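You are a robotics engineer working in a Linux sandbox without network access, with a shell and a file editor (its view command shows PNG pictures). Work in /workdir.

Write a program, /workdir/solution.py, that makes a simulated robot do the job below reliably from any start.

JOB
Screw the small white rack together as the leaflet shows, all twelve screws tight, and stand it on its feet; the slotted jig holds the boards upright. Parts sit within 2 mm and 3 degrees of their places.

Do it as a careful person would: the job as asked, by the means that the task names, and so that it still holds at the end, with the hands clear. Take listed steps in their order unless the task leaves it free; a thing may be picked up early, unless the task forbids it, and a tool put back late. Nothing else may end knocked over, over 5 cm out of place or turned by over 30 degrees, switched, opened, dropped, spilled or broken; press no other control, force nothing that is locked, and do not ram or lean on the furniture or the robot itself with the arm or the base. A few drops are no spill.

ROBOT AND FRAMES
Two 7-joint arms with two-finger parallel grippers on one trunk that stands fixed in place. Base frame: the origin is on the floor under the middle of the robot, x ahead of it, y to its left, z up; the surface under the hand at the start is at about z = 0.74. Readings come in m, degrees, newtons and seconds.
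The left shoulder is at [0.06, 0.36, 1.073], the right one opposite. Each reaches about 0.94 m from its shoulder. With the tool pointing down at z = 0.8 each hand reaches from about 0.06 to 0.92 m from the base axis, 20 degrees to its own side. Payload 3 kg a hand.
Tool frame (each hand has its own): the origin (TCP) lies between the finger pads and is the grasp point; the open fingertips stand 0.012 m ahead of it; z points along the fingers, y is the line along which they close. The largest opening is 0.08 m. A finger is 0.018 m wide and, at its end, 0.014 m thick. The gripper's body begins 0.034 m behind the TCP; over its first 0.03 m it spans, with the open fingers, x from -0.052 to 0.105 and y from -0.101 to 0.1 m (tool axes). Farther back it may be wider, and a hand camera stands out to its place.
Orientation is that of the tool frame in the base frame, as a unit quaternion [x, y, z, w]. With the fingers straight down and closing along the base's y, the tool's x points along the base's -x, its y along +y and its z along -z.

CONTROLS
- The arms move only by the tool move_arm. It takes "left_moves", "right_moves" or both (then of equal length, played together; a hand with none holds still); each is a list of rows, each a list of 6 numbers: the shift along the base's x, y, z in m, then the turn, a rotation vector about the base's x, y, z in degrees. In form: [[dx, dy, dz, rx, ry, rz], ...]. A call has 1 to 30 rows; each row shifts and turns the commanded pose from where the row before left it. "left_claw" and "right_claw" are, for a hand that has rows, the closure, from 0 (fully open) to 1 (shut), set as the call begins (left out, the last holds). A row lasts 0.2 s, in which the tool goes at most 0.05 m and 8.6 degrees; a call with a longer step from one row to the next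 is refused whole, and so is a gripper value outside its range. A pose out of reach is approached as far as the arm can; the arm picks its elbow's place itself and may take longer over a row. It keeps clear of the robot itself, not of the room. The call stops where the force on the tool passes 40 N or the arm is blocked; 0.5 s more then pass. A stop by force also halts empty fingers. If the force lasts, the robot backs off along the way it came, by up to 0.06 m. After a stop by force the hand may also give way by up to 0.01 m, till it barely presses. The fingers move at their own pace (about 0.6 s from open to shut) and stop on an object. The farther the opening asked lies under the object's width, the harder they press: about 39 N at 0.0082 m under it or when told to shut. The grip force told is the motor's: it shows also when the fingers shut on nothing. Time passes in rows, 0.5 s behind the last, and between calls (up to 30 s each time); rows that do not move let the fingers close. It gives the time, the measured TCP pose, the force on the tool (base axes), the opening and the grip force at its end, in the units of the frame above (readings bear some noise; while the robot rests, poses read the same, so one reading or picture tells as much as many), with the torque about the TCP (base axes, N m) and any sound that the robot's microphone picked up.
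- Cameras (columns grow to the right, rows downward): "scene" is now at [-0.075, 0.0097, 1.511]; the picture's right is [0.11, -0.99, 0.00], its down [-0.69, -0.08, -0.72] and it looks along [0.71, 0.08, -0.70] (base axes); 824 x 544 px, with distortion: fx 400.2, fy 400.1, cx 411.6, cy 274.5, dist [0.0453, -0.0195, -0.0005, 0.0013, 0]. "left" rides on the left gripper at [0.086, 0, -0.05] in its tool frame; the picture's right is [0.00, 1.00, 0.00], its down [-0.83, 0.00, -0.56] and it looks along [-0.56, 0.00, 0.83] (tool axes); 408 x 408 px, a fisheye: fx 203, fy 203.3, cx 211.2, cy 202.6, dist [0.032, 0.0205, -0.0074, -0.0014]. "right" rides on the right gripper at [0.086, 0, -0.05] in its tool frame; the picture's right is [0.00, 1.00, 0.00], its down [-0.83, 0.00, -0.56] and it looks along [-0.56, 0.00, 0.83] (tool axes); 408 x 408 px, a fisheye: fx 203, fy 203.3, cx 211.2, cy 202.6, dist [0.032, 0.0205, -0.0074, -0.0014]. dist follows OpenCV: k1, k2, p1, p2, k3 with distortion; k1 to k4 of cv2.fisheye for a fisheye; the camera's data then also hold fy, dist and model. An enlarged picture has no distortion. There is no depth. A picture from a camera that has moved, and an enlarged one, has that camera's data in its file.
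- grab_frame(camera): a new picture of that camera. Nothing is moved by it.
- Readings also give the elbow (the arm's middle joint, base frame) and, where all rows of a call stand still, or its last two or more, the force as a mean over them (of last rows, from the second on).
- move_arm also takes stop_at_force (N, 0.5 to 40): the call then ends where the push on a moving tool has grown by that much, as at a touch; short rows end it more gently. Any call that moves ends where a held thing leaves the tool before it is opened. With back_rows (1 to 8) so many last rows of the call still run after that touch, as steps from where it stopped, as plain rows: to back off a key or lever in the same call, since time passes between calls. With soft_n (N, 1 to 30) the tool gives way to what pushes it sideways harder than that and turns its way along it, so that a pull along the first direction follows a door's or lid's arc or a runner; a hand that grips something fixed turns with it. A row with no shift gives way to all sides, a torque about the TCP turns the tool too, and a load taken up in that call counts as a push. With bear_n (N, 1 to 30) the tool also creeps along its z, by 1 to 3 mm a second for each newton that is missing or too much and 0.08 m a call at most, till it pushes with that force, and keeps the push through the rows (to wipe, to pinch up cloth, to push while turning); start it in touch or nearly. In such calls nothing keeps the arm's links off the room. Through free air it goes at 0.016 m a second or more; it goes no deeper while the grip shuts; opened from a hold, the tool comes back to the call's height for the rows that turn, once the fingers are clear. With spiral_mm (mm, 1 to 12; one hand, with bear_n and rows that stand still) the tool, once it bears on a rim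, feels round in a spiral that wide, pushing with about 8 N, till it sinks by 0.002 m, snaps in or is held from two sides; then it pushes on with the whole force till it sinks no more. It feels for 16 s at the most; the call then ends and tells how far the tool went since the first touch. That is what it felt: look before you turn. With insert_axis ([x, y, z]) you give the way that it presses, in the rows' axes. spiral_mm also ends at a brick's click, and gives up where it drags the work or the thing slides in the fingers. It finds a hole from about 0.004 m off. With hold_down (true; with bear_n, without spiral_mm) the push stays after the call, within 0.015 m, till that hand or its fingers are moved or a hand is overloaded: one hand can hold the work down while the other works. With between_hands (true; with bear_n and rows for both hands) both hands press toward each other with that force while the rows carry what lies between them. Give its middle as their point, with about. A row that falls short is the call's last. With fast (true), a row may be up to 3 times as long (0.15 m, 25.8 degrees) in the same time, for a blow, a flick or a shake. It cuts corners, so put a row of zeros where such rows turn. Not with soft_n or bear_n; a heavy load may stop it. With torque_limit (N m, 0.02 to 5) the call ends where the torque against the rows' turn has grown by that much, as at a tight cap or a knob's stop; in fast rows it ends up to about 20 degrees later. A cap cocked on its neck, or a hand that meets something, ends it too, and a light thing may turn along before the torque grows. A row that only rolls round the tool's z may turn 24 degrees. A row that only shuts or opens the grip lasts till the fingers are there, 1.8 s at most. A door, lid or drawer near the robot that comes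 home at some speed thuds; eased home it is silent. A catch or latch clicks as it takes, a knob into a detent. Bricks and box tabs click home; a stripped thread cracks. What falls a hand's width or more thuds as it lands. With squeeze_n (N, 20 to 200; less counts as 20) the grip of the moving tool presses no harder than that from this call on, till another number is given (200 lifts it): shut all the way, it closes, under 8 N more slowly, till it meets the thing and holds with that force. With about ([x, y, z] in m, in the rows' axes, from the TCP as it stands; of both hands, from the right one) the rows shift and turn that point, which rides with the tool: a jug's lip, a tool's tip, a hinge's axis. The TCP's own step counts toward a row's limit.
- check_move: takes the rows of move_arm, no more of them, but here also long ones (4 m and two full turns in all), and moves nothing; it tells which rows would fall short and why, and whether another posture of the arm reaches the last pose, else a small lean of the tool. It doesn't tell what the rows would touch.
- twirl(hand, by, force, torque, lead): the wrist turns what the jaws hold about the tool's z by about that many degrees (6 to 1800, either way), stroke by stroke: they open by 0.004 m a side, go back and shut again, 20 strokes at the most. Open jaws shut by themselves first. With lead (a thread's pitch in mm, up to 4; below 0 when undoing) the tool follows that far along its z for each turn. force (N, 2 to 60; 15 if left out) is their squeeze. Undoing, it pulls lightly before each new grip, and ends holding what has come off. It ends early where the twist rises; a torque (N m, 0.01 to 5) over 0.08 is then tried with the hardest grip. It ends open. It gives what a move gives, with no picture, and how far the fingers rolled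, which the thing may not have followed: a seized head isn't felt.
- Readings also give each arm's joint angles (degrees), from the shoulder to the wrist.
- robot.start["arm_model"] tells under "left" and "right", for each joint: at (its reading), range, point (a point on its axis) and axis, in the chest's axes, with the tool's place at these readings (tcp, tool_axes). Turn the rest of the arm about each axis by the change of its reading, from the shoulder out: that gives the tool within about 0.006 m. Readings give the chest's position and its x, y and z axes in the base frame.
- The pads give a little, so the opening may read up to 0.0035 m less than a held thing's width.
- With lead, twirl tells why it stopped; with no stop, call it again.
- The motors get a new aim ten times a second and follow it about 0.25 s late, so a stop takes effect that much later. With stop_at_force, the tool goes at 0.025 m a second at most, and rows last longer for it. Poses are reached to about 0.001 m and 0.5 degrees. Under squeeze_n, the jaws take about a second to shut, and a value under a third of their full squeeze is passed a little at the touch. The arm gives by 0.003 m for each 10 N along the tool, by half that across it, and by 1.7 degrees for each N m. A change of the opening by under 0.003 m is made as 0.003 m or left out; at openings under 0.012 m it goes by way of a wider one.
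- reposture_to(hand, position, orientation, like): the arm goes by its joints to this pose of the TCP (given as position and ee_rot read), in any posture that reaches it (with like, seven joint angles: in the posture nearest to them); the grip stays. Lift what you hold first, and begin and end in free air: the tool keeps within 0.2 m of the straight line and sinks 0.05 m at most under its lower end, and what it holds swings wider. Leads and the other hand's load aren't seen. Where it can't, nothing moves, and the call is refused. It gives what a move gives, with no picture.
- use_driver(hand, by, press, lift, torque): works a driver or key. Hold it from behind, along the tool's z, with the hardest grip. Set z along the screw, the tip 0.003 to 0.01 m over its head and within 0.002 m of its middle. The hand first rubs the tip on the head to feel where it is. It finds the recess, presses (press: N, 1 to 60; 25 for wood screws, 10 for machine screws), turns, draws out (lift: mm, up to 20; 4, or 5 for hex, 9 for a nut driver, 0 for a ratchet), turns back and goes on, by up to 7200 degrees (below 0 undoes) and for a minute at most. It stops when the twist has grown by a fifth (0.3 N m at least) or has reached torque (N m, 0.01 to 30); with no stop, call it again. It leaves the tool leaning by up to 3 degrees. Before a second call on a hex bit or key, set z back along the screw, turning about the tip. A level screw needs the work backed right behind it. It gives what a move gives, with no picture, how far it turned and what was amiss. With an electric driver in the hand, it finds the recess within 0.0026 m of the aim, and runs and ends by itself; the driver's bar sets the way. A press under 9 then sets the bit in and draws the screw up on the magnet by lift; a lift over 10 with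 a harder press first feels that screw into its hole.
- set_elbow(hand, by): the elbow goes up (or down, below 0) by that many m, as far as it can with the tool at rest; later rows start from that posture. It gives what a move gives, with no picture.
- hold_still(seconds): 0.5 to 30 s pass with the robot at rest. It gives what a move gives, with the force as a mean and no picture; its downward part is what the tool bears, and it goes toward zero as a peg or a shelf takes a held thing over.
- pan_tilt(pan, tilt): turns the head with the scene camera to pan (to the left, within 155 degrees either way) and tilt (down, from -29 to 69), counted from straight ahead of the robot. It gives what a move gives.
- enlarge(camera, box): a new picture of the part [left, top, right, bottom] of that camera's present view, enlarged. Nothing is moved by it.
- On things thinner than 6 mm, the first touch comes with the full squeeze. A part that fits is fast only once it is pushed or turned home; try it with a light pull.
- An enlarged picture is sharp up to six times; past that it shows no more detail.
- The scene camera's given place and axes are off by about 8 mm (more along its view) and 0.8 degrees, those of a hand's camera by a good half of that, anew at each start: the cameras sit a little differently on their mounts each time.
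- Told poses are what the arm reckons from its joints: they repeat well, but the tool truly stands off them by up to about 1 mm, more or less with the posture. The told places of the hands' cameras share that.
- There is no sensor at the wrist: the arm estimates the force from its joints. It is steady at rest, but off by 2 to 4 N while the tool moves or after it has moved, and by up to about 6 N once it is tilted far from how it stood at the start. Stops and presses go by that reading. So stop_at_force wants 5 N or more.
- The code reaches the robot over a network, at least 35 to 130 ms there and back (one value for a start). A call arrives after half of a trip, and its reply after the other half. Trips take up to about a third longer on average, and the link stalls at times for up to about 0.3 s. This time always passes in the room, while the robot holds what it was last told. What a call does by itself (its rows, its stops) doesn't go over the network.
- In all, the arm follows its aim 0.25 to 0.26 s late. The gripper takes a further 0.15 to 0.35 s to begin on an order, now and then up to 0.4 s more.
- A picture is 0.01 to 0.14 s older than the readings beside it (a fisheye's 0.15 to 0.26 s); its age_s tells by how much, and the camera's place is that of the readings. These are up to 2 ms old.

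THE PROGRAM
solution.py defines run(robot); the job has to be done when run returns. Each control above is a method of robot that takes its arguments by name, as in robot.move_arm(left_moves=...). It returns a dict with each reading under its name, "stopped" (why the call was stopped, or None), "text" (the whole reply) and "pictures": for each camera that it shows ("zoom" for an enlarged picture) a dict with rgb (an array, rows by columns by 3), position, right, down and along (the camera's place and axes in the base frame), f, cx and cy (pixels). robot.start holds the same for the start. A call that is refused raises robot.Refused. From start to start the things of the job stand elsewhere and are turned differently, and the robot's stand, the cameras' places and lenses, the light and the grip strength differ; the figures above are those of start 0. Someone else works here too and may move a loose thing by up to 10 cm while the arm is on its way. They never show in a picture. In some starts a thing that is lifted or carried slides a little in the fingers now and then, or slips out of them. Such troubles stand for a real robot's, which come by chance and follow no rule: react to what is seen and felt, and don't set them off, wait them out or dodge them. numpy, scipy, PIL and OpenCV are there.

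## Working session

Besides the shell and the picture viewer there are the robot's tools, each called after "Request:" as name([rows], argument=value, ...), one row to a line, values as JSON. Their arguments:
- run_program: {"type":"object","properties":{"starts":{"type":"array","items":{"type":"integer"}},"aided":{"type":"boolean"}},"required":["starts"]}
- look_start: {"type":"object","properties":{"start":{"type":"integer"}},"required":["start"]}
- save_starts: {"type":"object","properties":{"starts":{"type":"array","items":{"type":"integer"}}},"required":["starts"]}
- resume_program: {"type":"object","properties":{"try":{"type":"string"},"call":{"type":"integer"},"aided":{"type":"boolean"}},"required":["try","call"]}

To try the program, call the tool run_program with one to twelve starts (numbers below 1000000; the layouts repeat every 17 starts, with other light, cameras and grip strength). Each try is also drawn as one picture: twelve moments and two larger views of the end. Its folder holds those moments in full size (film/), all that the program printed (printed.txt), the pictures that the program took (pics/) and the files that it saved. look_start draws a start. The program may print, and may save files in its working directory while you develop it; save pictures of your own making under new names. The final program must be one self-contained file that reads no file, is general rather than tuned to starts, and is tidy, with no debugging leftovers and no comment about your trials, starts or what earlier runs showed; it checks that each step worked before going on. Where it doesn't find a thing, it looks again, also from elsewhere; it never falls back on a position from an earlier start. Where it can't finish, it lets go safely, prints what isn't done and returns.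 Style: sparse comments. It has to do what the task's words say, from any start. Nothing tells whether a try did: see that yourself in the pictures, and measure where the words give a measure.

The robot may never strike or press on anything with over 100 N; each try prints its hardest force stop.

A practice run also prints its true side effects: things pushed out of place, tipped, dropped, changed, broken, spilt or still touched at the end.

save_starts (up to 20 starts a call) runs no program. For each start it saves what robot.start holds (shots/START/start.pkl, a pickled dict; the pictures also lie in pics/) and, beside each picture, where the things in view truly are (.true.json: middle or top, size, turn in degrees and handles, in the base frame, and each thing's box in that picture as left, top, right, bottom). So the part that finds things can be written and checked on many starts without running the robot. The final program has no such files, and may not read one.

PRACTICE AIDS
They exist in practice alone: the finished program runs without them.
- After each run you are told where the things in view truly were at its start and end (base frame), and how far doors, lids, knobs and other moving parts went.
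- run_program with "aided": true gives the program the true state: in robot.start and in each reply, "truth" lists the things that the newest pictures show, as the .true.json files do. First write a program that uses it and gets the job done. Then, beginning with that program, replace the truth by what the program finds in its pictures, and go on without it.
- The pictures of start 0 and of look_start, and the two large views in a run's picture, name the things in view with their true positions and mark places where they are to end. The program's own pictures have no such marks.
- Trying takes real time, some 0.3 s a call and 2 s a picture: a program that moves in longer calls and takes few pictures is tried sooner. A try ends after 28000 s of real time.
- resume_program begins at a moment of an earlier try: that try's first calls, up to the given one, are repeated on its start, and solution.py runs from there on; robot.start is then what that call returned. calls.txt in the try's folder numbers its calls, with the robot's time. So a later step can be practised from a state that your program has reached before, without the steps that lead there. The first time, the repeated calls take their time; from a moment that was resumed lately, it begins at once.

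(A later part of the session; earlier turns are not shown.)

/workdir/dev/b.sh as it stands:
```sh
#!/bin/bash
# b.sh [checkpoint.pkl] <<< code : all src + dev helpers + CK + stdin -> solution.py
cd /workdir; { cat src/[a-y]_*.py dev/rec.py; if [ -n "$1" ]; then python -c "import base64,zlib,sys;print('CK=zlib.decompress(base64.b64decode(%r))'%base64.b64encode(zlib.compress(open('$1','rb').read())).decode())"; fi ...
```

```bash
cd /workdir; wc -l src/*.py; cat src/e_screws.py; cat src/i_screws.py
```

```text
   203 src/a_geometry.py
   255 src/b_arm.py
    56 src/c_view.py
   125 src/d_shapes.py
   195 src/e_find.py
   111 src/e_screws.py
   220 src/f_bench.py
   161 src/g_stock.py
   248 src/h_parts.py
    62 src/h_tool.py
   528 src/i_screws.py
   183 src/j_driving.py
   157 src/k_rack.py
  2504 total


# ---------------------------------------------------------------- seeing screws

TIP = np.array([0, 0, -SCREW_LENGTH])


def screw_at(head, tip):
    return Pose(head, spin_between(Z, np.subtract(head, tip) + 1e-9))


def screw_marks(view, shape, pose, reach, cover=Boxes()):
    """Marks on a screw's silhouette: the rim of the head, both sides of the shank and the tip."""
    eye = unit(pose.local(view.pose.p))
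    side = unit(np.cross(Z, eye) + 1e-9)
    far = np.cross(Z, side) * np.sign(eye[2])
    points, outward = [], []
    for angle in np.radians(np.arange(-75, 76, 15)):
        spoke = far * np.cos(angle) + side * np.sin(angle)
        normal = np.cross(eye, np.cross(Z, spoke))
        points.append(spoke * HEAD_RADIUS - Z * 0.0005 * (eye[2] < 0))
        outward.append(normal * np.sign(normal @ (spoke + Z * 0.3)))
    slant = np.sqrt(1 - eye[2] ** 2)
    for depth, sign in itertools.product(np.arange(0.005, 0.026, 0.002), (-1, 1)):
        if depth * slant > HEAD_RADIUS * abs(eye[2]) + 0.001:
            points.append(side * sign * SHANK_RADIUS - Z * depth)
            outward.append(side * sign)
    if slant > 0.4:
        points += [TIP + Z * 0.0005] * 2
        outward += [eye * eye[2] - Z] * 2
    return trace(view, pose, np.array(points), unit(np.cross(outward, -eye)), reach, cover, dark=True)


def darkness(view, points, pitch):
    plan = view.plan(points).mean(2)
    window = cv2.getStructuringElement(cv2.MORPH_ELLIPSE, (int(0.011 / pitch) | 1,) * 2)
    return np.clip((cv2.morphologyEx(plan, cv2.MORPH_BLACKHAT, window) - 0.15) / 0.5, 0, 1)


def screw_stencil(yaw, pitch):
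    """A lying screw from above with its head in the middle, less its surroundings."""
    side = int(0.036 / pitch)
    y, x = np.mgrid[-side:side + 1, -side:side + 1] * pitch
    along, across = np.moveaxis(np.dstack([x, y]) @ spin(Z * yaw)[:2, :2], 2, 0)
    radius = np.interp(along, [-0.0008, 0, 0.001, 0.004, 0.025, SCREW_LENGTH],
                       [-1e-3, HEAD_RADIUS, HEAD_RADIUS, SHANK_RADIUS, SHANK_RADIUS, 0], right=-1e-3)
    body = np.float32(np.clip((radius - abs(across)) / pitch + 0.5, 0, 1) * (1 + (along < 0.004)))
    return (body - 0.7 * cv2.GaussianBlur(body, (0, 0), 0.002 / pitch)) / body.sum()


def lying_screws(views, centre, half, cover, pitch=0.0008):
    """Likely poses of screws that lie on the level of `centre`, with their scores."""
    points = grid(Pose(centre + Z * 0.0027), np.add(half, 0.036), pitch)
    total, count = np.zeros((2,) + points.shape[:2], np.float32)
    for view in views:
        hidden = cover.hide(view.pose.p, points[::3, ::3].reshape(-1, 3)).reshape(points[::3, ::3].shape[:2])
        seen = view.sees(points, 4) & ~np.kron(hidden, np.ones((3, 3), bool))[:len(points), :points.shape[1]]
        total += darkness(view, points, pitch) * seen
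        count += seen
    yaws = np.arange(0, 360, 7.5)
    scores = np.array([cv2.matchTemplate(total / np.maximum(count, 1), screw_stencil(yaw, pitch), cv2.TM_CCORR)
                       for yaw in yaws])
    best = scores.max(0)
    side = (len(points) - len(best)) // 2
    found = []
    for row, column in zip(*np.nonzero((best > 0.25) & (best >= cv2.dilate(best, np.ones((7, 7)))))):
        head, way = points[row + side, column + side], level(yaws[scores[:, row, column].argmax()])
        found.append((screw_at(head + Z * 0.001, head + way * SCREW_LENGTH - Z * 0.002), best[row, column]))
    return found


def likeness(views, pose, cover=Boxes(), unseen=0.0, head=2):
    """How much darker than their surroundings the parts of a screw at this pose are, from 0 to 1; `head` is a weight."""
    total, count = np.zeros((2, 10))
    for view in views:
        eye = unit(pose.local(view.pose.p))
        side, slant = unit(np.cross(Z, eye) + 1e-9), max(np.sqrt(1 - eye[2] ** 2), 0.3)
        pairs = [(sign * side * inner - Z * depth, sign * side * outer - Z * depth) for sign in (-1, 1)
                 for depth, inner, outer in ((0.0007, 0.0027, 0.0055), (0.009, 0, 0.0034), (0.016, 0, 0.0034), (0.024, 0, 0.003))]
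        pairs += [(-Z * 0.001, Z * (HEAD_RADIUS * abs(eye[2]) + 0.002) / slant), (TIP + Z * 0.004, TIP - Z * 0.003 / slant)]
        points = pose(np.array(pairs))
        seen = (view.sees(points) & ~cover.hide(view.pose.p, points[:, 0])[:, None]).all(1)
        tones = view.sample(view.project(points)).mean(2)
        total += np.clip((tones[:, 1] - tones[:, 0]) / 0.45, 0, 1) * seen
        count += seen
    weight = np.array([head, 1, 1, 1, head, 1, 1, 1, head, 2])
    return np.where(count > 0, total / np.maximum(count, 1), unseen) @ weight / weight.sum()


def fit_screw(views, pose, cover=Boxes(), free=FREE[:5], reaches=(0.003, 0.0015, 0.0008), **rating):
    """The pose that fits the views best, with its likeness."""
    near = [view for view in views if view.sees(pose(TIP / 2))]
    fitted = refine(SCREW, near, pose, free, reaches, screw_marks, cover)[0]
    return fitted, likeness(near, fitted, cover, **rating) * (fitted.apart(pose)[0] < 0.012)


def overlap(screw, other):
    """The share of a screw's length that runs inside another."""
    distances = np.linalg.norm(screw(np.linspace(0, TIP, 11))[:, None] - other(np.linspace(0, TIP, 31)), axis=2)
    return (distances.min(1) < 0.003).mean()


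def head_shows(views, head, cover=Boxes()):
    """How clearly the dark head of an upright screw shows at a place, from 0 to 1."""
    spokes = np.array([level(yaw) for yaw in range(0, 360, 20)])
    shares = []
    for view in views:
        if view.sees(head + spokes * 0.007).all() and not cover.hide(view.pose.p, head[None])[0]:
            inner, outer = view.sample(view.project(head + spokes * np.array([0.0022, 0.0065])[:, None, None])).mean(2)
            shares.append((np.median(outer) - inner > 0.35).mean())
    return np.mean(shares) if shares else 0.0


# ---------------------------------------------------------------- handling screws

HEAD = np.array([0, 0, -0.0006])
PROUD = SCREW_LENGTH - THICK
CARRY_TILT, HOVER, APEX, FAIR = 25, 0.03, 0.053, 8
LANES = [(x, y, BLOCK) for ys in ((0.012, -0.05), (-0.019, -0.078)) for x in (-0.079, -0.122, -0.036) for y in ys]
LANDINGS = [(0, 0.008, 0.008), (1, 0.021, 0.008), (3, 0.006, 0.006), (3, 0.024, 0.006)]
STUD = Boxes([(-0.005, 0.005), (-0.005, 0.005), (0, PROUD)])
RACK_SPACE = Boxes([(-0.075, 0.07), (-0.16, 0.19), (-JIG_HEIGHT, 0.16)])


def tiles(arm, pose, half, size=0.19):
    """Close pictures that cover a rectangle."""
    xs, ys = (np.linspace(-h, h, 1 + int(np.ceil(2 * h / size))) for h in half)
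    return [arm.look(pose(rectangle(x, y)[:, 0]), 6) for x in zip(xs, xs[1:]) for y in zip(ys, ys[1:])]


def stands(screw):
    return screw.R[2, 2] > 0.9


def lying(head, yaw):
    return Pose(head, spin(Z * yaw) @ spin(-Y * 90))


def rolled(screw, degrees):
    """A lying screw rolls like a cone, round a point beyond its tip."""
    return screw.turned(spin(Z * degrees), screw(-Z * APEX))


def pinches(screw, holder, direct, boxes, limit):
    """Tool poses that take a screw, as (cost, pose, opening), the best first.

    The fingertips stand on a floor, and the pads swing a lying screw into line as they shut.
    A direct pinch is one by the head, with the tip pointing away from the camera."""
    way = heading(-screw.R[:, 2])
    if stands(screw):
        return [(abs(yaw) / 90, Pose.holding(Z * 0.005, screw(HEAD), attitude(yaw, tilt)), 0.015)
                for yaw in sorted(range(-90, 91, 15), key=abs) for tilt in (20, 15)]
    spine = screw(np.linspace(HEAD, TIP, 31))
    radii = np.interp(np.arange(31), [0, 3], [HEAD_RADIUS, SHANK_RADIUS])
    found = []
    for yaw, tilt in itertools.product(way + np.arange(-12, 13, 6) if direct else holder.yaw + np.arange(0, 360, 7.5),
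                                       (0, 5, -6, 8, 12, -12, 15, 25, -35, -45)):
        R, slope, skew = attitude(yaw, tilt), np.sin(np.radians(tilt)), abs(wrap(yaw - way, 180))
        slant = min(skew / (12 if direct else 35), 1.8) ** 2 + (tilt / 14) ** 2
        if slant > limit or HAND.at(Pose.holding(Z * 0.008, spine[12], R)).gap(boxes) < -0.016:
            continue
        along, y, _ = (spine @ attitude(yaw)).T
        for k, offset in itertools.product([0] if direct else [0, 10, 17, 23], (0, -0.003, 0.003, -0.0055, 0.0055, -0.0075, 0.0075)):
            x = along - along[k] + offset
            between = np.nonzero(abs(x) < 0.0105 + radii)[0]
            for floor in holder.p[2] + np.array([0, PLATE, BLOCK]):
                bites = spine[:, 2] - floor - 0.009 * abs(slope) + np.clip(x, -0.009, 0.009) * slope
                if not (0.002 if direct else 0.0005) < bites[k] < 0.012:
                    continue
                low, high = (y - radii)[between].min(), (y + radii)[between].max()
                cost = (slant + (offset / 0.004) ** 2 + 2.5 * (k > 0)
                        + 3 * (abs(x[[0, -1]]).max() < 0.012) + max(0, 2 - bites[k] / 0.001)
                        + skew / 45 * np.clip(1 - bites[between[[0, -1]]].min() / 0.0007, 0, 3))
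                pad = np.array([offset, y[k] - (low + high) / 2, FINGERTIP - bites[k]])
                found.append((cost, Pose.holding(pad, spine[k], R), max(high - low + 0.005, 0.013)))
    return sorted(found, key=lambda pinch: pinch[0])


class Picker(Toolkeeper):
    """Finds the screws and picks them up."""

    def __init__(self, robot):
        super().__init__(robot)
        self.used, self.scans, self.counted, self.failures, self.raked = 0, 0, False, [], []

    @property
    def screws(self):
        return [thing for thing in self.things if thing.shape is SCREW]

    def obstacles(self, without=()):
        return sum((STUD.at(self.frame.pose @ Pose(HOLES[k])) for k in self.loose), super().obstacles(without))

    def floor_at(self, point):
        floor = self.table
        for thing in (self.holder, self.jig):
            boxes = thing.shape.solid
            under = (abs(thing.pose.local(point) - boxes.c) < boxes.h)[:, :2].all(1)
            floor = np.max(thing.pose.p[2] + (boxes.c + boxes.h)[under, 2], initial=floor)
        return floor

    def rest(self, pose, within=0.003):
        """A lying screw's pose with its ends put on the floor under them, where they nearly are."""
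        ends = [end + Z * (gap if abs(gap := self.floor_at(end) + height - end[2]) < within else 0)
                for end, height in ((pose.p, HEAD_RADIUS), (pose(TIP), SHANK_RADIUS))]
        return screw_at(*ends)

    def failed_at(self, pose):
        return sum(np.linalg.norm(tool(Z * FINGERTIP) - pose(TIP / 3)) < 0.018 for tool in self.failures)

    def count_screws(self, views, areas):
        holder, cover = self.holder.pose, self.others(*self.screws).grown([0.0012, 0.0012, -0.001])
        found = [Pose(head) for head in holder(HOLDER.holes) + Z * (PLATE + SCREW_LENGTH - BLOCK)
                 if head_shows(views, head, cover) > 0.75]
        fits = [fit_screw(views, pose, cover) for area in areas for pose, _ in lying_screws(views, *area, cover)]
        for pose, score in sorted(fits, key=lambda fit: 0.05 * self.failed_at(fit[0]) - fit[1]):
            lowest = min(end[2] - self.floor_at(end) for end in (pose.p, pose(TIP)))
            x, y, z = self.jig.pose.local(pose(TIP / 2))
            slot = max(abs(x) / 0.055, abs(y) / 0.12, abs(wrap(y, PITCH)) / 0.011, abs(z) / 0.01) < 1
            if score > 0.68 and -0.003 < lowest < 0.007 and not slot and all(overlap(pose, other) < 0.5 for other in found):
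                found.append(self.rest(pose))
        return [Thing(SCREW, pose) for pose in found[:2 * len(HOLES) - self.used]]

    def scan_holder(self):
        """Find the holder and the screws that are not in the rack yet, each time from somewhat other places."""
        arm, holder, views = self.right, self.holder, []
        shift, self.scans = (0, 0.03, -0.03)[self.scans % 3], self.scans + 1
        for ahead, sideways in ((-0.03, 0.15), (0.04, 0.03), (-0.03, -0.15)):
            if self.take_stance(arm, holder.pose([ahead + shift, sideways - shift, 0]), (0, 15, -1, 0.31, 0)):
                views += tiles(arm, holder.pose @ Pose(-X * 0.025), (0.19, 0.18))
        if not self.fit(holder, views, reach=0.008):
            self.sight(arm, holder, FROM_ABOVE)
            raise Trouble('the screw holder is not where it was')
        self.hand_driver.pose, self.driver.pose = holder.pose, holder.pose @ Pose(DRIVER_HOLE)
        areas = [(holder.pose.p + Z * height, half)
                 for height, half in ((0, (0.24, 0.24)), (PLATE, (0.15, 0.1)), (BLOCK, (0.15, 0.1)))]
        screws = self.count_screws(views, areas)
        if len(screws) < max(len(self.screws), 1):
            middle = self.work_place.at_height(self.table) + X * 0.1
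            for ahead, sideways in itertools.product((-0.1, 0.12), (-0.15, 0.12)):
                if self.take_stance(arm, middle([ahead, sideways + shift, 0]), (0, 15, -1, 0.42, 0)):
                    views += tiles(arm, middle + [ahead, sideways, 0], (0.15, 0.18))
            screws = self.count_screws(views, areas + [(middle.p, (0.22, 0.3)), (self.jig.pose.p, (0.07, 0.14))])
        self.things = [thing for thing in self.things if thing.shape is not SCREW] + screws
        self.note('screws', len(screws), [(*holder.pose.local(s.pose.p).round(3), round(heading(-s.pose.R[:, 2]))) for s in screws])
        self.counted = True

    def update_screws(self):
        """After a mishap, put down what the fingers still hold and count the screws anew."""
        arm = self.right
        if arm.held is self.driver:
            self.return_driver()
        if not self.counted:
            arm.held = None
            if arm.aim.p[2] < self.table + 0.06:
                arm.back_off(Z * 0.03, step=0.012)
            self.empty_fingers()
        if not self.counted or not self.screws:
            self.scan_holder()

    def plan_pinch(self, screw, direct, more=Boxes(), limit=40):
        """The cheapest pinch, where a tight place and each like pinch that has failed add to the cost; or None."""
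        arm, walls = self.right, self.others(*self.screws) + more
        close = walls.near(screw.pose.p, 0.2)
        neighbours = sum((thing.solid for thing in self.screws if thing is not screw), Boxes())
        best, limit = None, min(limit, 3.5) if direct else limit
        for cost, pose, opening in pinches(screw.pose, self.holder.pose, direct, close, limit):
            if cost >= limit:
                break
            gap = fingers(opening).at(pose + Z * 0.003).gap(close)
            if gap < 0.0003 or (gap := min(gap, HAND.at(pose).gap(close) - 0.0015)) < 0.0003:
                continue
            jaws = Boxes([(-0.009, 0.009), (-opening / 2 - 0.015, opening / 2 + 0.015), (0, FINGERTIP)]).at(pose)
< truncated lines 288-381 >
...5, -0.004)):
            if not self.pinching():
                return
            pose = self.free_lane(attitude(0, tilt))[1]
            self.travel(arm, pose + Z * 0.04, margin=0.005)
            arm.move(pose + Z * 0.016, step=0.012)
            arm.release(min(arm.width + 0.009, OPEN))
            arm.move(pose + Z * lowest, step=0.003, feel=True, stop_at_force=10)
            arm.back_off(Z * 0.03, step=0.012)

    def put_aside(self, screw):
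        """Lay the pinched screw where it can be pinched directly."""
        arm = self.right
        place, pose = self.free_lane(lying(0 * X, 0).R @ arm.grip.R.T)
        self.travel(arm, pose + Z * 0.025, margin=0.005)
        arm.move(pose + Z * 0.005, step=0.012)
        arm.move(pose - Z * 0.004, step=0.003, feel=True, stop_at_force=6)
        self.let_go_of_screw(arm.width + 0.009)
        screw.pose = place
        self.spot(screw, 0.03)
        self.note('laid')
        self.settled()

    def strokes(self, screw):
        """Ways to roll a screw or shove its head with the driver's bit, as (cost, the driver's path, the screw's pose then)."""
        walls, start = self.others(self.driver, *self.screws), screw.pose
        neighbours = sum((thing.solid for thing in self.screws if thing is not screw), Boxes())
        gear = DRIVER.solid + self.right.hand(DRIVER_GRIP, 0.042, load=False)
        leeway = min(0.003, SCREW.solid.at(start + Z * 0.005).gap(walls) - 1e-4)
        outward = level(heading(start.p - self.right.links.shoulder))
        leans = [spin(np.cross(outward, Z) * lean) @ spin(Z * self.holder.pose.yaw) for lean in (0, 6, 12, 18)]
        R = next((R for R in leans if self.right.links.easy(Pose(start.p + outward * 0.025 + Z * 0.1, R) @ DRIVER_GRIP)
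                  is not None), leans[-1])
        for sign, (cost, depth, landing) in itertools.product((1, -1), LANDINGS):
            path, height = [], start(-Z * depth)[2] - 0.0022
            for angle, behind in [(0, landing)] + [(angle, 0.0046) for angle in range(6, 80, 6)]:
                end = rolled(start, sign * angle)
                bit = rolled(end, -sign * np.degrees(behind / (APEX - depth)))(-Z * depth)
                height = height if angle else max(height, self.floor_at(bit) + 0.0008)
                path.append(Pose(bit, R).at_height(height))
                if (gear.at(path[-1] + Z * 0.003).gap(walls) < 0 or SCREW.solid.at(end + Z * 0.005).gap(walls) < leeway
                        or self.right.links.easy(path[-1] @ DRIVER_GRIP) is None
                        or not angle and (DRIVER.solid.at(path[0]).gap(neighbours) < -0.001 or height > bit[2])):
                    break
                cost += 0.05 + 1.5 * (angle > 0 and SCREW.solid.at(end).gap(neighbours) < 0.001)
                if angle and angle % 12 == 0:
                    yield cost, list(path), self.rest(end, 0.1)
        for turn, aside in itertools.product((-15, 15), (0, 0.001)):
            way = level(heading(-start.R[:, 2]) + turn)
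            first = start.p + start.R[:, 2] * 0.007 + np.cross(Z, way) * aside * np.sign(turn) - Z * 0.0025
            path = [Pose(first + way * far, R) for far in np.arange(0, 0.045, 0.004)]
            if all(gear.at(pose + Z * 0.003).gap(walls) > -0.0005 for pose in path):
                yield 14 + 500 * aside, path, self.rest(start + way * 0.025, 0.1)

    def plan_stroke(self, screw):
        """The stroke after which a screw is easiest to pinch, if that beats pinching it now."""
        plan = self.plan_pinch(screw, False)
        start, best, limit = screw.pose, None, plan[0] - 1 if plan else 60
        for cost, path, end in sorted(self.strokes(screw), key=lambda stroke: stroke[0]):
            screw.pose = end
            cost += 4 * sum(path[0].apart(done)[0] < 0.004 for done in self.raked)
            plan = self.plan_pinch(screw, False, limit=min(limit - cost, 20))
            nearer = np.subtract(*(np.linalg.norm(pose.p - self.right.links.shoulder) for pose in (start, end)))
            cost += plan[0] if plan else 35 - nearer / 0.004
            if cost < limit:
                best, limit = (cost, path, end), cost
        screw.pose = start
        return best

    def rake(self, screws):
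        """Roll screws out of corners with the driver's bit; tells whether any could be."""
        arm, paths = self.right, []
        for screw in screws:
            if not stands(screw.pose) and (stroke := self.plan_stroke(screw)):
                self.note('stroke', round(stroke[0], 1), len(stroke[1]), self.holder.pose.local(screw.pose.p).round(3))
                paths.append(stroke[1])
                screw.pose, self.counted = stroke[2], False
        if not paths:
            return False
        self.raked += [path[0] for path in paths]
        self.persist(self.take_driver)
        try:
            for path in paths:
                path = [arm.carrying(pose) for pose in path]
                self.travel(arm, path[0] + Z * 0.03, margin=0.003)
                arm.move(path[0] + Z * 0.008, step=0.012, rest=2)
                arm.settle(path[0] + Z * 0.008, arm.grip.p, 1)
                slip = arm.aim.p - path[0].p - Z * 0.008
                if not arm.move(arm.aim - Z * 0.008, step=0.003, feel=True, stop_at_force=6):
                    self.note('raked', arm.move(*(Pose(pose.p + slip, arm.aim.R) for pose in path[1:]), step=0.002, feel=True, stop_at_force=8))
                arm.back_off(Z * 0.03, step=0.012)
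        finally:
            self.persist(self.return_driver)
        return True

    def cheapest(self, screws, direct, limit):
        """The screw that is easiest to pinch, with the tool's pose and the opening; or None."""
        best = None
        for screw in sorted(screws, key=lambda screw: -screw.pose.p[2]):
            if limit > 0.5 and (plan := self.plan_pinch(screw, direct, limit=limit)):
                best, limit = (screw, *plan[1:]), plan[0]
        if best:
            self.note('cost', direct, round(limit, 1), self.holder.pose.local(best[0].pose.p).round(3))
        return best

    def free_up(self, screws, insist=True):
        """Move one of the screws, or one in their way, to a lane, or else roll them; tells whether anything was done."""
        near = [other for other in self.screws if other in screws or other.pose.p[2] < self.table + BLOCK
                and any(other.solid.gap(screw.solid) < 0.02 for screw in screws)]
        plan = self.cheapest(screws, False, FAIR / 2) or self.cheapest(near, False, FAIR)
        if insist and not plan:
            if len(self.raked) < 24 and self.rake(screws):
                return True
            plan = self.cheapest(screws, False, 25)
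        if plan:
            self.pinch(*plan)
            self.put_aside(plan[0])
        return bool(plan)

    def gather_screws(self):
        """Take away the screws that the rack would keep the hand from."""
        rack = RACK_SPACE.at(self.work_place) + JIG.solid.at(self.jig_home or self.jig.pose)
        for _ in range(16):
            self.update_screws()
            awkward = [screw for screw in self.screws if self.holder.pose.local(screw.pose(TIP / 2))[1] > -0.02
                       and self.failed_at(screw.pose) < 5 and not self.plan_pinch(screw, True, rack)]
            if not self.free_up(awkward, self.jig_home is not None):
                break
        self.park(self.right)

    def pivot(self):
        """Swing the pinched screw upright by drawing it over an edge of the holder's block."""
        arm, holder, head = self.right, self.holder.pose, self.right.grip.p
        for x, y, turn in ((-0.1375, 0, 0), (-0.1375, -0.045, 0), (-0.1375, 0.045, 0), (-0.0925, -0.09, 90)):
            edge, yaw = holder([x, y, BLOCK]), holder.yaw + turn
            path = [Pose.holding(head, edge - level(yaw) * back + Z * up, attitude(yaw, tilt)) for back, up, tilt in (
                (0.032, 0.008, -33), (0.022, 0.01, -33), (0.014, 0.017, -33), (0.002, 0.021, -33), (0.002, 0.021, CARRY_TILT))]
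            if all(arm.links.easy(pose) is not None and arm.hand(pose, load=False).gap(self.obstacles()) > 0.002 for pose in path):
                break
        else:
            raise Trouble('no edge of the holder is free')
        self.travel(arm, path[0] + Z * 0.025, margin=0.004)
        arm.raise_elbow()
        arm.move(path[0], step=0.012)
        arm.move(*path[1:], step=0.004, turn=6, about=head)
        arm.move(arm.aim + Z * 0.025 - level(yaw) * 0.004, step=0.012)
        arm.grip = Pose(head, attitude(0, CARRY_TILT).T)
        self.note('pivoted', arm.joints)

    def take_screw(self):
        """Bring a screw upright into the right hand."""
        for _ in range(8):
            self.update_screws()
            if plan := self.cheapest(self.screws, True, 3.5):
                screw, upright = plan[0], stands(plan[0].pose)
                laid_out = screw.pose.p[2] > self.table + BLOCK
                self.pinch(*plan)
                if (0.005 if laid_out else 0.0063) < self.right.width < 0.0085:
                    if not upright:
                        self.pivot()
                    return screw
                if upright:
                    raise Trouble('the screw is not held by its head')
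                self.put_aside(screw)
            elif not self.free_up(self.screws):
                self.counted = False
                break
        raise Trouble('no screw is within reach')


# ---------------------------------------------------------------- setting screws

class Fitter(Picker):
    """Stands the screws in their holes."""

    def __init__(self, robot):
        super().__init__(robot)
        self.frame_moved, self.offered = False, False

    def watch(self, point):
        """Put the left camera where it sees the point from the side."""
        arm = self.left
        for yaw, tilt, distance in itertools.product((-80, -65), (35, 25, 45), (0.34, 0.42)):
            pose = viewpoint(point, yaw, tilt, 70 - tilt, distance)
            if self.room(arm, [pose], self.obstacles() + self.right.body(), OPEN) > 0.02:
                if arm.aim.apart(pose)[0] > 0.005:
                    self.travel(arm, pose, OPEN, 0.015, rest=2)
                return
        raise Trouble('the left camera cannot get a side view')

    def sight_hole(self, hole, points):
        """Pictures from both hands and the hole's place in them; the left one is shifted to agree with the right one."""
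        views = [arm.look(points) for arm in (self.right, self.left)]
        pixels = [find_hole(view, Pose(hole), COUNTERSINK, 0.008) for view in views]
        if all(pixel is not None for pixel in pixels):
            rays, apart = [view.rays(pixel) for view, pixel in zip(views, pixels)], views[1].pose.p - views[0].pose.p
            near, far = np.linalg.lstsq(np.c_[rays[0], -rays[1]], apart, rcond=None)[0]
            seen, miss = views[0].pose.p + rays[0] * near, rays[0] * near - rays[1] * far - apart
            self.note('hole', (seen - hole) * 1e3, miss * 1e3)
            views[1].pose += miss
            self.frame_moved |= np.linalg.norm(seen - hole) > 0.003
            if np.linalg.norm(miss) < 0.003:
                return views, seen
        self.frame_moved = True
        raise Trouble('the hole is not where it was')

    def check_screw(self, views):
        """Measure how the screw hangs in the fingers."""
        arm, tool, best = self.right, views[0].tool, (None, 0)
        for lean, yaw in [(0, 0), *itertools.product((16, 32), range(0, 360, 45))]:
            if best[1] < 0.9:
                fit = fit_screw(views, (tool @ arm.grip).turned(spin(level(yaw) * lean)), arm.hand(tool, load=False),
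                                reaches=(0.005, 0.0025, 0.0012, 0.0008), unseen=0.7, head=0)
                best = max(best, fit, key=lambda fit: fit[1])
        if best[1] < 0.7:
            raise Trouble('the screw is not in the fingers')
        self.note('in hand', round(best[1], 2), (best[0].p - (tool @ arm.grip).p) * 1e3, spin_of(best[0].R @ (tool @ arm.grip).R.T))
        arm.grip = tool.inverse() @ best[0]

    def occupied(self, hole):
        """Whether the left camera sees a screw standing in the hole."""
        view, pose = self.left.look(hole + STUD.grown(0.015).corners()), Pose(hole + Z * (PROUD - 0.002))
        return fit_screw([view], pose, self.frame.solid, freedom(pose, (X, Z), [Y]))[1] > 0.32

    def straighten(self, R, hole):
        """The attitude that holds the screw as upright as there is room for, and how deep it can then go."""
        arm, boxes = self.right, self.obstacles()
        lean = spin_of(spin_between(R @ arm.grip.R[:, 2], Z))
        for left, depth in ((0, 0.013), (0, 0.01), (4, 0.009), (8, 0.008)):
            turned = spin(lean * max(0, 1 - left / (np.linalg.norm(lean) + 1e-9))) @ R
            pose = Pose.holding(arm.grip(TIP), hole - Z * depth, turned)
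            if arm.hand(pose, 0.016, False).gap(boxes) > 0.001 and arm.links.easy(pose, 1) is not None:
                return turned, depth
        raise Trouble('the screw does not hang upright')

    def lower_screw(self, screw, hole):
        """Stand the held screw in the hole and let go of it."""
        arm = self.right
        self.travel(arm, self.upright_over(hole, SCREW_LENGTH + 0.02, 0.033), margin=0.005)
        arm.move(arm.aim - Z * 0.012, step=0.008, rest=2)
        for _ in range(3):
            views, hole = self.sight_hole(hole, np.vstack([screw.corners(0.005), hole - Z * 0.008]))
            self.check_screw(views)
            tip = arm.grip(TIP)
            R, deepest = self.straighten(views[0].tool.R, hole)
            arm.settle(Pose.holding(tip, hole + Z * 0.003, R), tip)
            self.offered = True
            arm.move(arm.aim - Z * (0.003 + deepest), step=0.003, feel=True, stop_at_force=7)
            depth = hole[2] - arm.told(tip)[2]
            self.note('in', depth * 1e3, deepest)
            if depth > 0.65 * deepest:
                return self.let_go_of_screw(0.016)
            arm.back_off(Z * (depth + 0.008), step=0.005, rest=2)
        raise Trouble('the screw does not go into its hole')

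    def set_screw(self, index):
        """See to it that a screw stands in a hole of the frame."""
        self.update_screws()
        if self.frame_moved:
            self.park(self.right)
            self.sight(self.left, self.frame, FROM_ABOVE, FLAT)
            self.frame_moved = False
        hole, rung = self.frame.pose([HOLES[index], HOLES[index] * X])
        self.watch(rung)
        if self.offered and self.occupied(hole):
            self.counted = False
        else:
            self.offered, screw = False, self.take_screw()
            self.watch(rung)
            self.lower_screw(screw, hole)
            self.things.remove(screw)
            self.settled()
        self.loose.append(index)
        self.used, self.offered = self.used + 1, False
```

```bash
cd /workdir; cat /tmp/scan6.py; cat /tmp/scan.py; cat dev/full.sh dev/ed.py
```

```text
import pickle,numpy as np,sys
np.set_printoptions(precision=2,suppress=True,linewidth=190)
O=pickle.load(open('/tmp/scans0.pkl','rb'))+pickle.load(open('/tmp/scans1.pkl','rb'))
W=np.array([2,1,1,1,2,1,1,1,2,2])
def ov(a,b):
    A=np.linspace(a['head'],a['tip'],11);B=np.linspace(b['head'],b['tip'],31)
    return (np.linalg.norm(A[:,None]-B,axis=2).min(1)<0.003).mean()
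def evaluate(rate,least,show=False):
    real=ph=miss=0; lines=[]
    for run,n,T,rows in O:
        C=sorted([(rate(f,k),k,f) for row in rows for k,f in enumerate(row)],key=lambda c:-c[0]); found=[]
        for s,k,f in C:
            if s>least and all(ov(f,g)<0.5 for g in found):
                found.append(f); ok=f['d']<0.006; real+=ok; ph+=not ok
                if not ok or s<least+0.08: lines.append(f"{run} {n} {'REAL' if ok else 'phan'} {s:.2f} {f['score']:.2f} k{k} {np.round(f['head']*1e3).astype(int)} {np.round(f['tip']*1e3).astype(int)} d{f['d']*1e3:.0f} gap{f['gap']*1e3:.1f} t{f['tone'][0][0]-f['tone'][0][2]:.1f} "+''.join(str(min(9,int(v*10))) if c else '.' for v,c in zip(*f['parts']))+f" {int(f['parts'][1].max())}")
        for c in T:
            if abs(c[0])<0.24 and abs(c[1])<0.24 and abs(c[2]-0.023)>0.002 and all(np.linalg.norm(c-(f['head']+f['tip'])/2)>0.006 for f in found): miss+=1; lines.append(f'{run} {n} MISS {np.round(c*1e3).astype(int)}')
    print(real,ph,miss)
    if show: print('\n'.join(lines))
old=lambda f,k: f['score']*(k==1)*(-0.003<min(f['ups'])<0.007)
both=lambda f,k: (f['score']-0.04*k)*(-0.003<min(f['ups'])<0.007)
def phys(f,k):
    h,t=f['ups']; off=max(0,min(h-0.0039,t-0.0018)-0.002)+max(0,-min(h-0.0039,t-0.0018)-0.003)
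    return f['score']-0.04*k-50*off-50*max(0,-f['gap']-0.0015)
def ph2(f,k):
    p,c=f['parts']; return phys(f,k)-0.15*(c[8]>0)*(1-p[8])
if __name__=='__main__':
  for name,r in (('old',old),('both',both),('phys',phys),('ph2',ph2)):
    for least in (0.6,0.68,0.75): print(name,least,end=' '); evaluate(r,least)
  evaluate(ph2,0.66,True)
exec(open('/workdir/dev/off.py').read())
import re
Bench.note=lambda *a:None
SH={s.name:s for s in (*FRAMES,JIG,HOLDER,DRIVER,BOARD,SHELVES,SCREW)}
def scans(run):
    """(n, job, views, truth screw centres) for each scan"""
    ns=[int(x.split()[1][1:]) for x in open(run+'/notes.txt') if re.search(r'#\d+ screws \d',x)]
    L=pickle.load(open(f'{run}/log.pkl','rb'))
    for n in ns:
        i=max(k for k,l in enumerate(L) if l['n']<=n); k=i
        while k>0 and L[k-1]['cam']=='right' and L[k]['n']-L[k-1]['n']<=4 and L[k]['t']-L[k-1]['t']<40 and i-k<27 and len(L[k-1]['things'])==len(L[i]['things']): k-=1
        yield n,L[k]['n'],L[k:i+1]
def setup(run,a,n):
    V=runviews(run,lambda l:a<=l['n']<=n); V=[(l,v) for l,v in V if v.pose.p[2]>0.95]
    l=V[-1][0]; j=ck(run+'/ck_3.pkl'); old={t.shape.name:t.shape for t in j.things}; old.update(SH)
    j.things=[Thing(old[nm],Pose(p,R)) for nm,p,R in l['things'] if nm not in('backdrop',) and nm in old]
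    j.holder=[t for t in j.things if t.shape is HOLDER][0]; j.jig=[t for t in j.things if t.shape is JIG][0]
    T={tuple(t['centre']) for l,v in V for t in l['truth'] or [] if t['name']=='black screw' and 'size' in t and t['centre'][2]<0.8}
    views=[v for l,v in V]; j.left.held=j.right.held=None; j.fit(j.holder,views[:12],reach=0.008)
    return j,views,np.array(list(T)).reshape(-1,3)
def tone(views,pose,cover):
    pts=pose(-Z*np.array([0.001,0.004,0.009,0.014,0.019,0.024])[:,None]); out=[]
    for v in views:
        ok=v.sees(pts)&~cover.hide(v.pose.p,pts)
        if ok.sum()>=4:
            c=v.sample(v.project(pts[ok])[None])[0]; out.append(np.r_[np.median(c.mean(1)),np.median(c[:,0]-c[:,2]),np.median(v.log[::4,::4].mean(2))])
    return (np.mean(out,0) if out else np.zeros(3)),len(out)
if __name__=='__main__' and len(sys.argv)>1:
  run=glob.glob('/workdir/runs/'+sys.argv[1])[0]; want=list(map(int,sys.argv[2].split(',')))
  for n,a,_ in scans(run):
    if n not in want: continue
    j,views,T=setup(run,a,n); holder=j.holder.pose; cover=j.others(*j.screws).grown([0.0012,0.0012,-0.001])
    areas=[(holder.p+Z*h,half) for h,half in ((0,(0.24,0.24)),(PLATE,(0.15,0.1)),(BLOCK,(0.15,0.1)))]
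    fits=[fit_screw(views,pose,cover) for area in areas for pose,_ in lying_screws(views,*area,cover)]
    print('scan',n,len(views),'truth',len(T)); found=[]
    for pose,score in sorted(fits,key=lambda f:-f[1]):
        if score<0.5 or any(overlap(pose,o)>0.5 for o in found): continue
        found.append(pose); d=np.linalg.norm(T-pose(TIP/2),axis=1).min() if len(T) else 1
        t,k=tone(views,pose,cover)
        print('  ','REAL' if d<0.006 else 'phan',round(score,2),holder.local(pose.p).round(3),round(heading(-pose.R[:,2])),(t-[t[2],0,0]).round(2),k)
    for c in T:
        if all(np.linalg.norm(c-p(TIP/2))>0.006 for p in found): print('   MISSED',holder.local(c).round(3))
#!/bin/bash
# full.sh [ck first-step [last-step]] : dev build that runs the steps with checkpoints
cd /workdir
dev/b.sh $1 <<EOT
def run(robot):
    j=restore(robot,CK) if 'CK' in globals() else fresh(robot,Builder)
    def go():
        steps=j.steps()
        for k in range(${2:-0},${3:-14}):
            name,step,tries=steps[k]; j.robot.tag=f's{k}'; j.note('STEP',k,name,'cpu',round(time.process_time()),'wall',time.strftime('%H:%M:%S'))
            j.persist(step,tries=tries)
            checkpoint(j,k+1)
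        print('DONE')
    guarded(j,go)
EOT
import glob
def F(f): return glob.glob(f'/workdir/src/{f}*.py')[0]
def sub(f,a,b):
    f=F(f); s=open(f).read(); assert s.count(a)==1,(f,a[:60],s.count(a)); open(f,'w').write(s.replace(a,b))
def between(f,a,z,b):
    f=F(f); s=open(f).read(); assert s.count(a)==1,(f,a,s.count(a)); i=s.index(a); j=s.index(z,i+1) if z else len(s); open(f,'w').write(s[:i]+b+s[j:])
```

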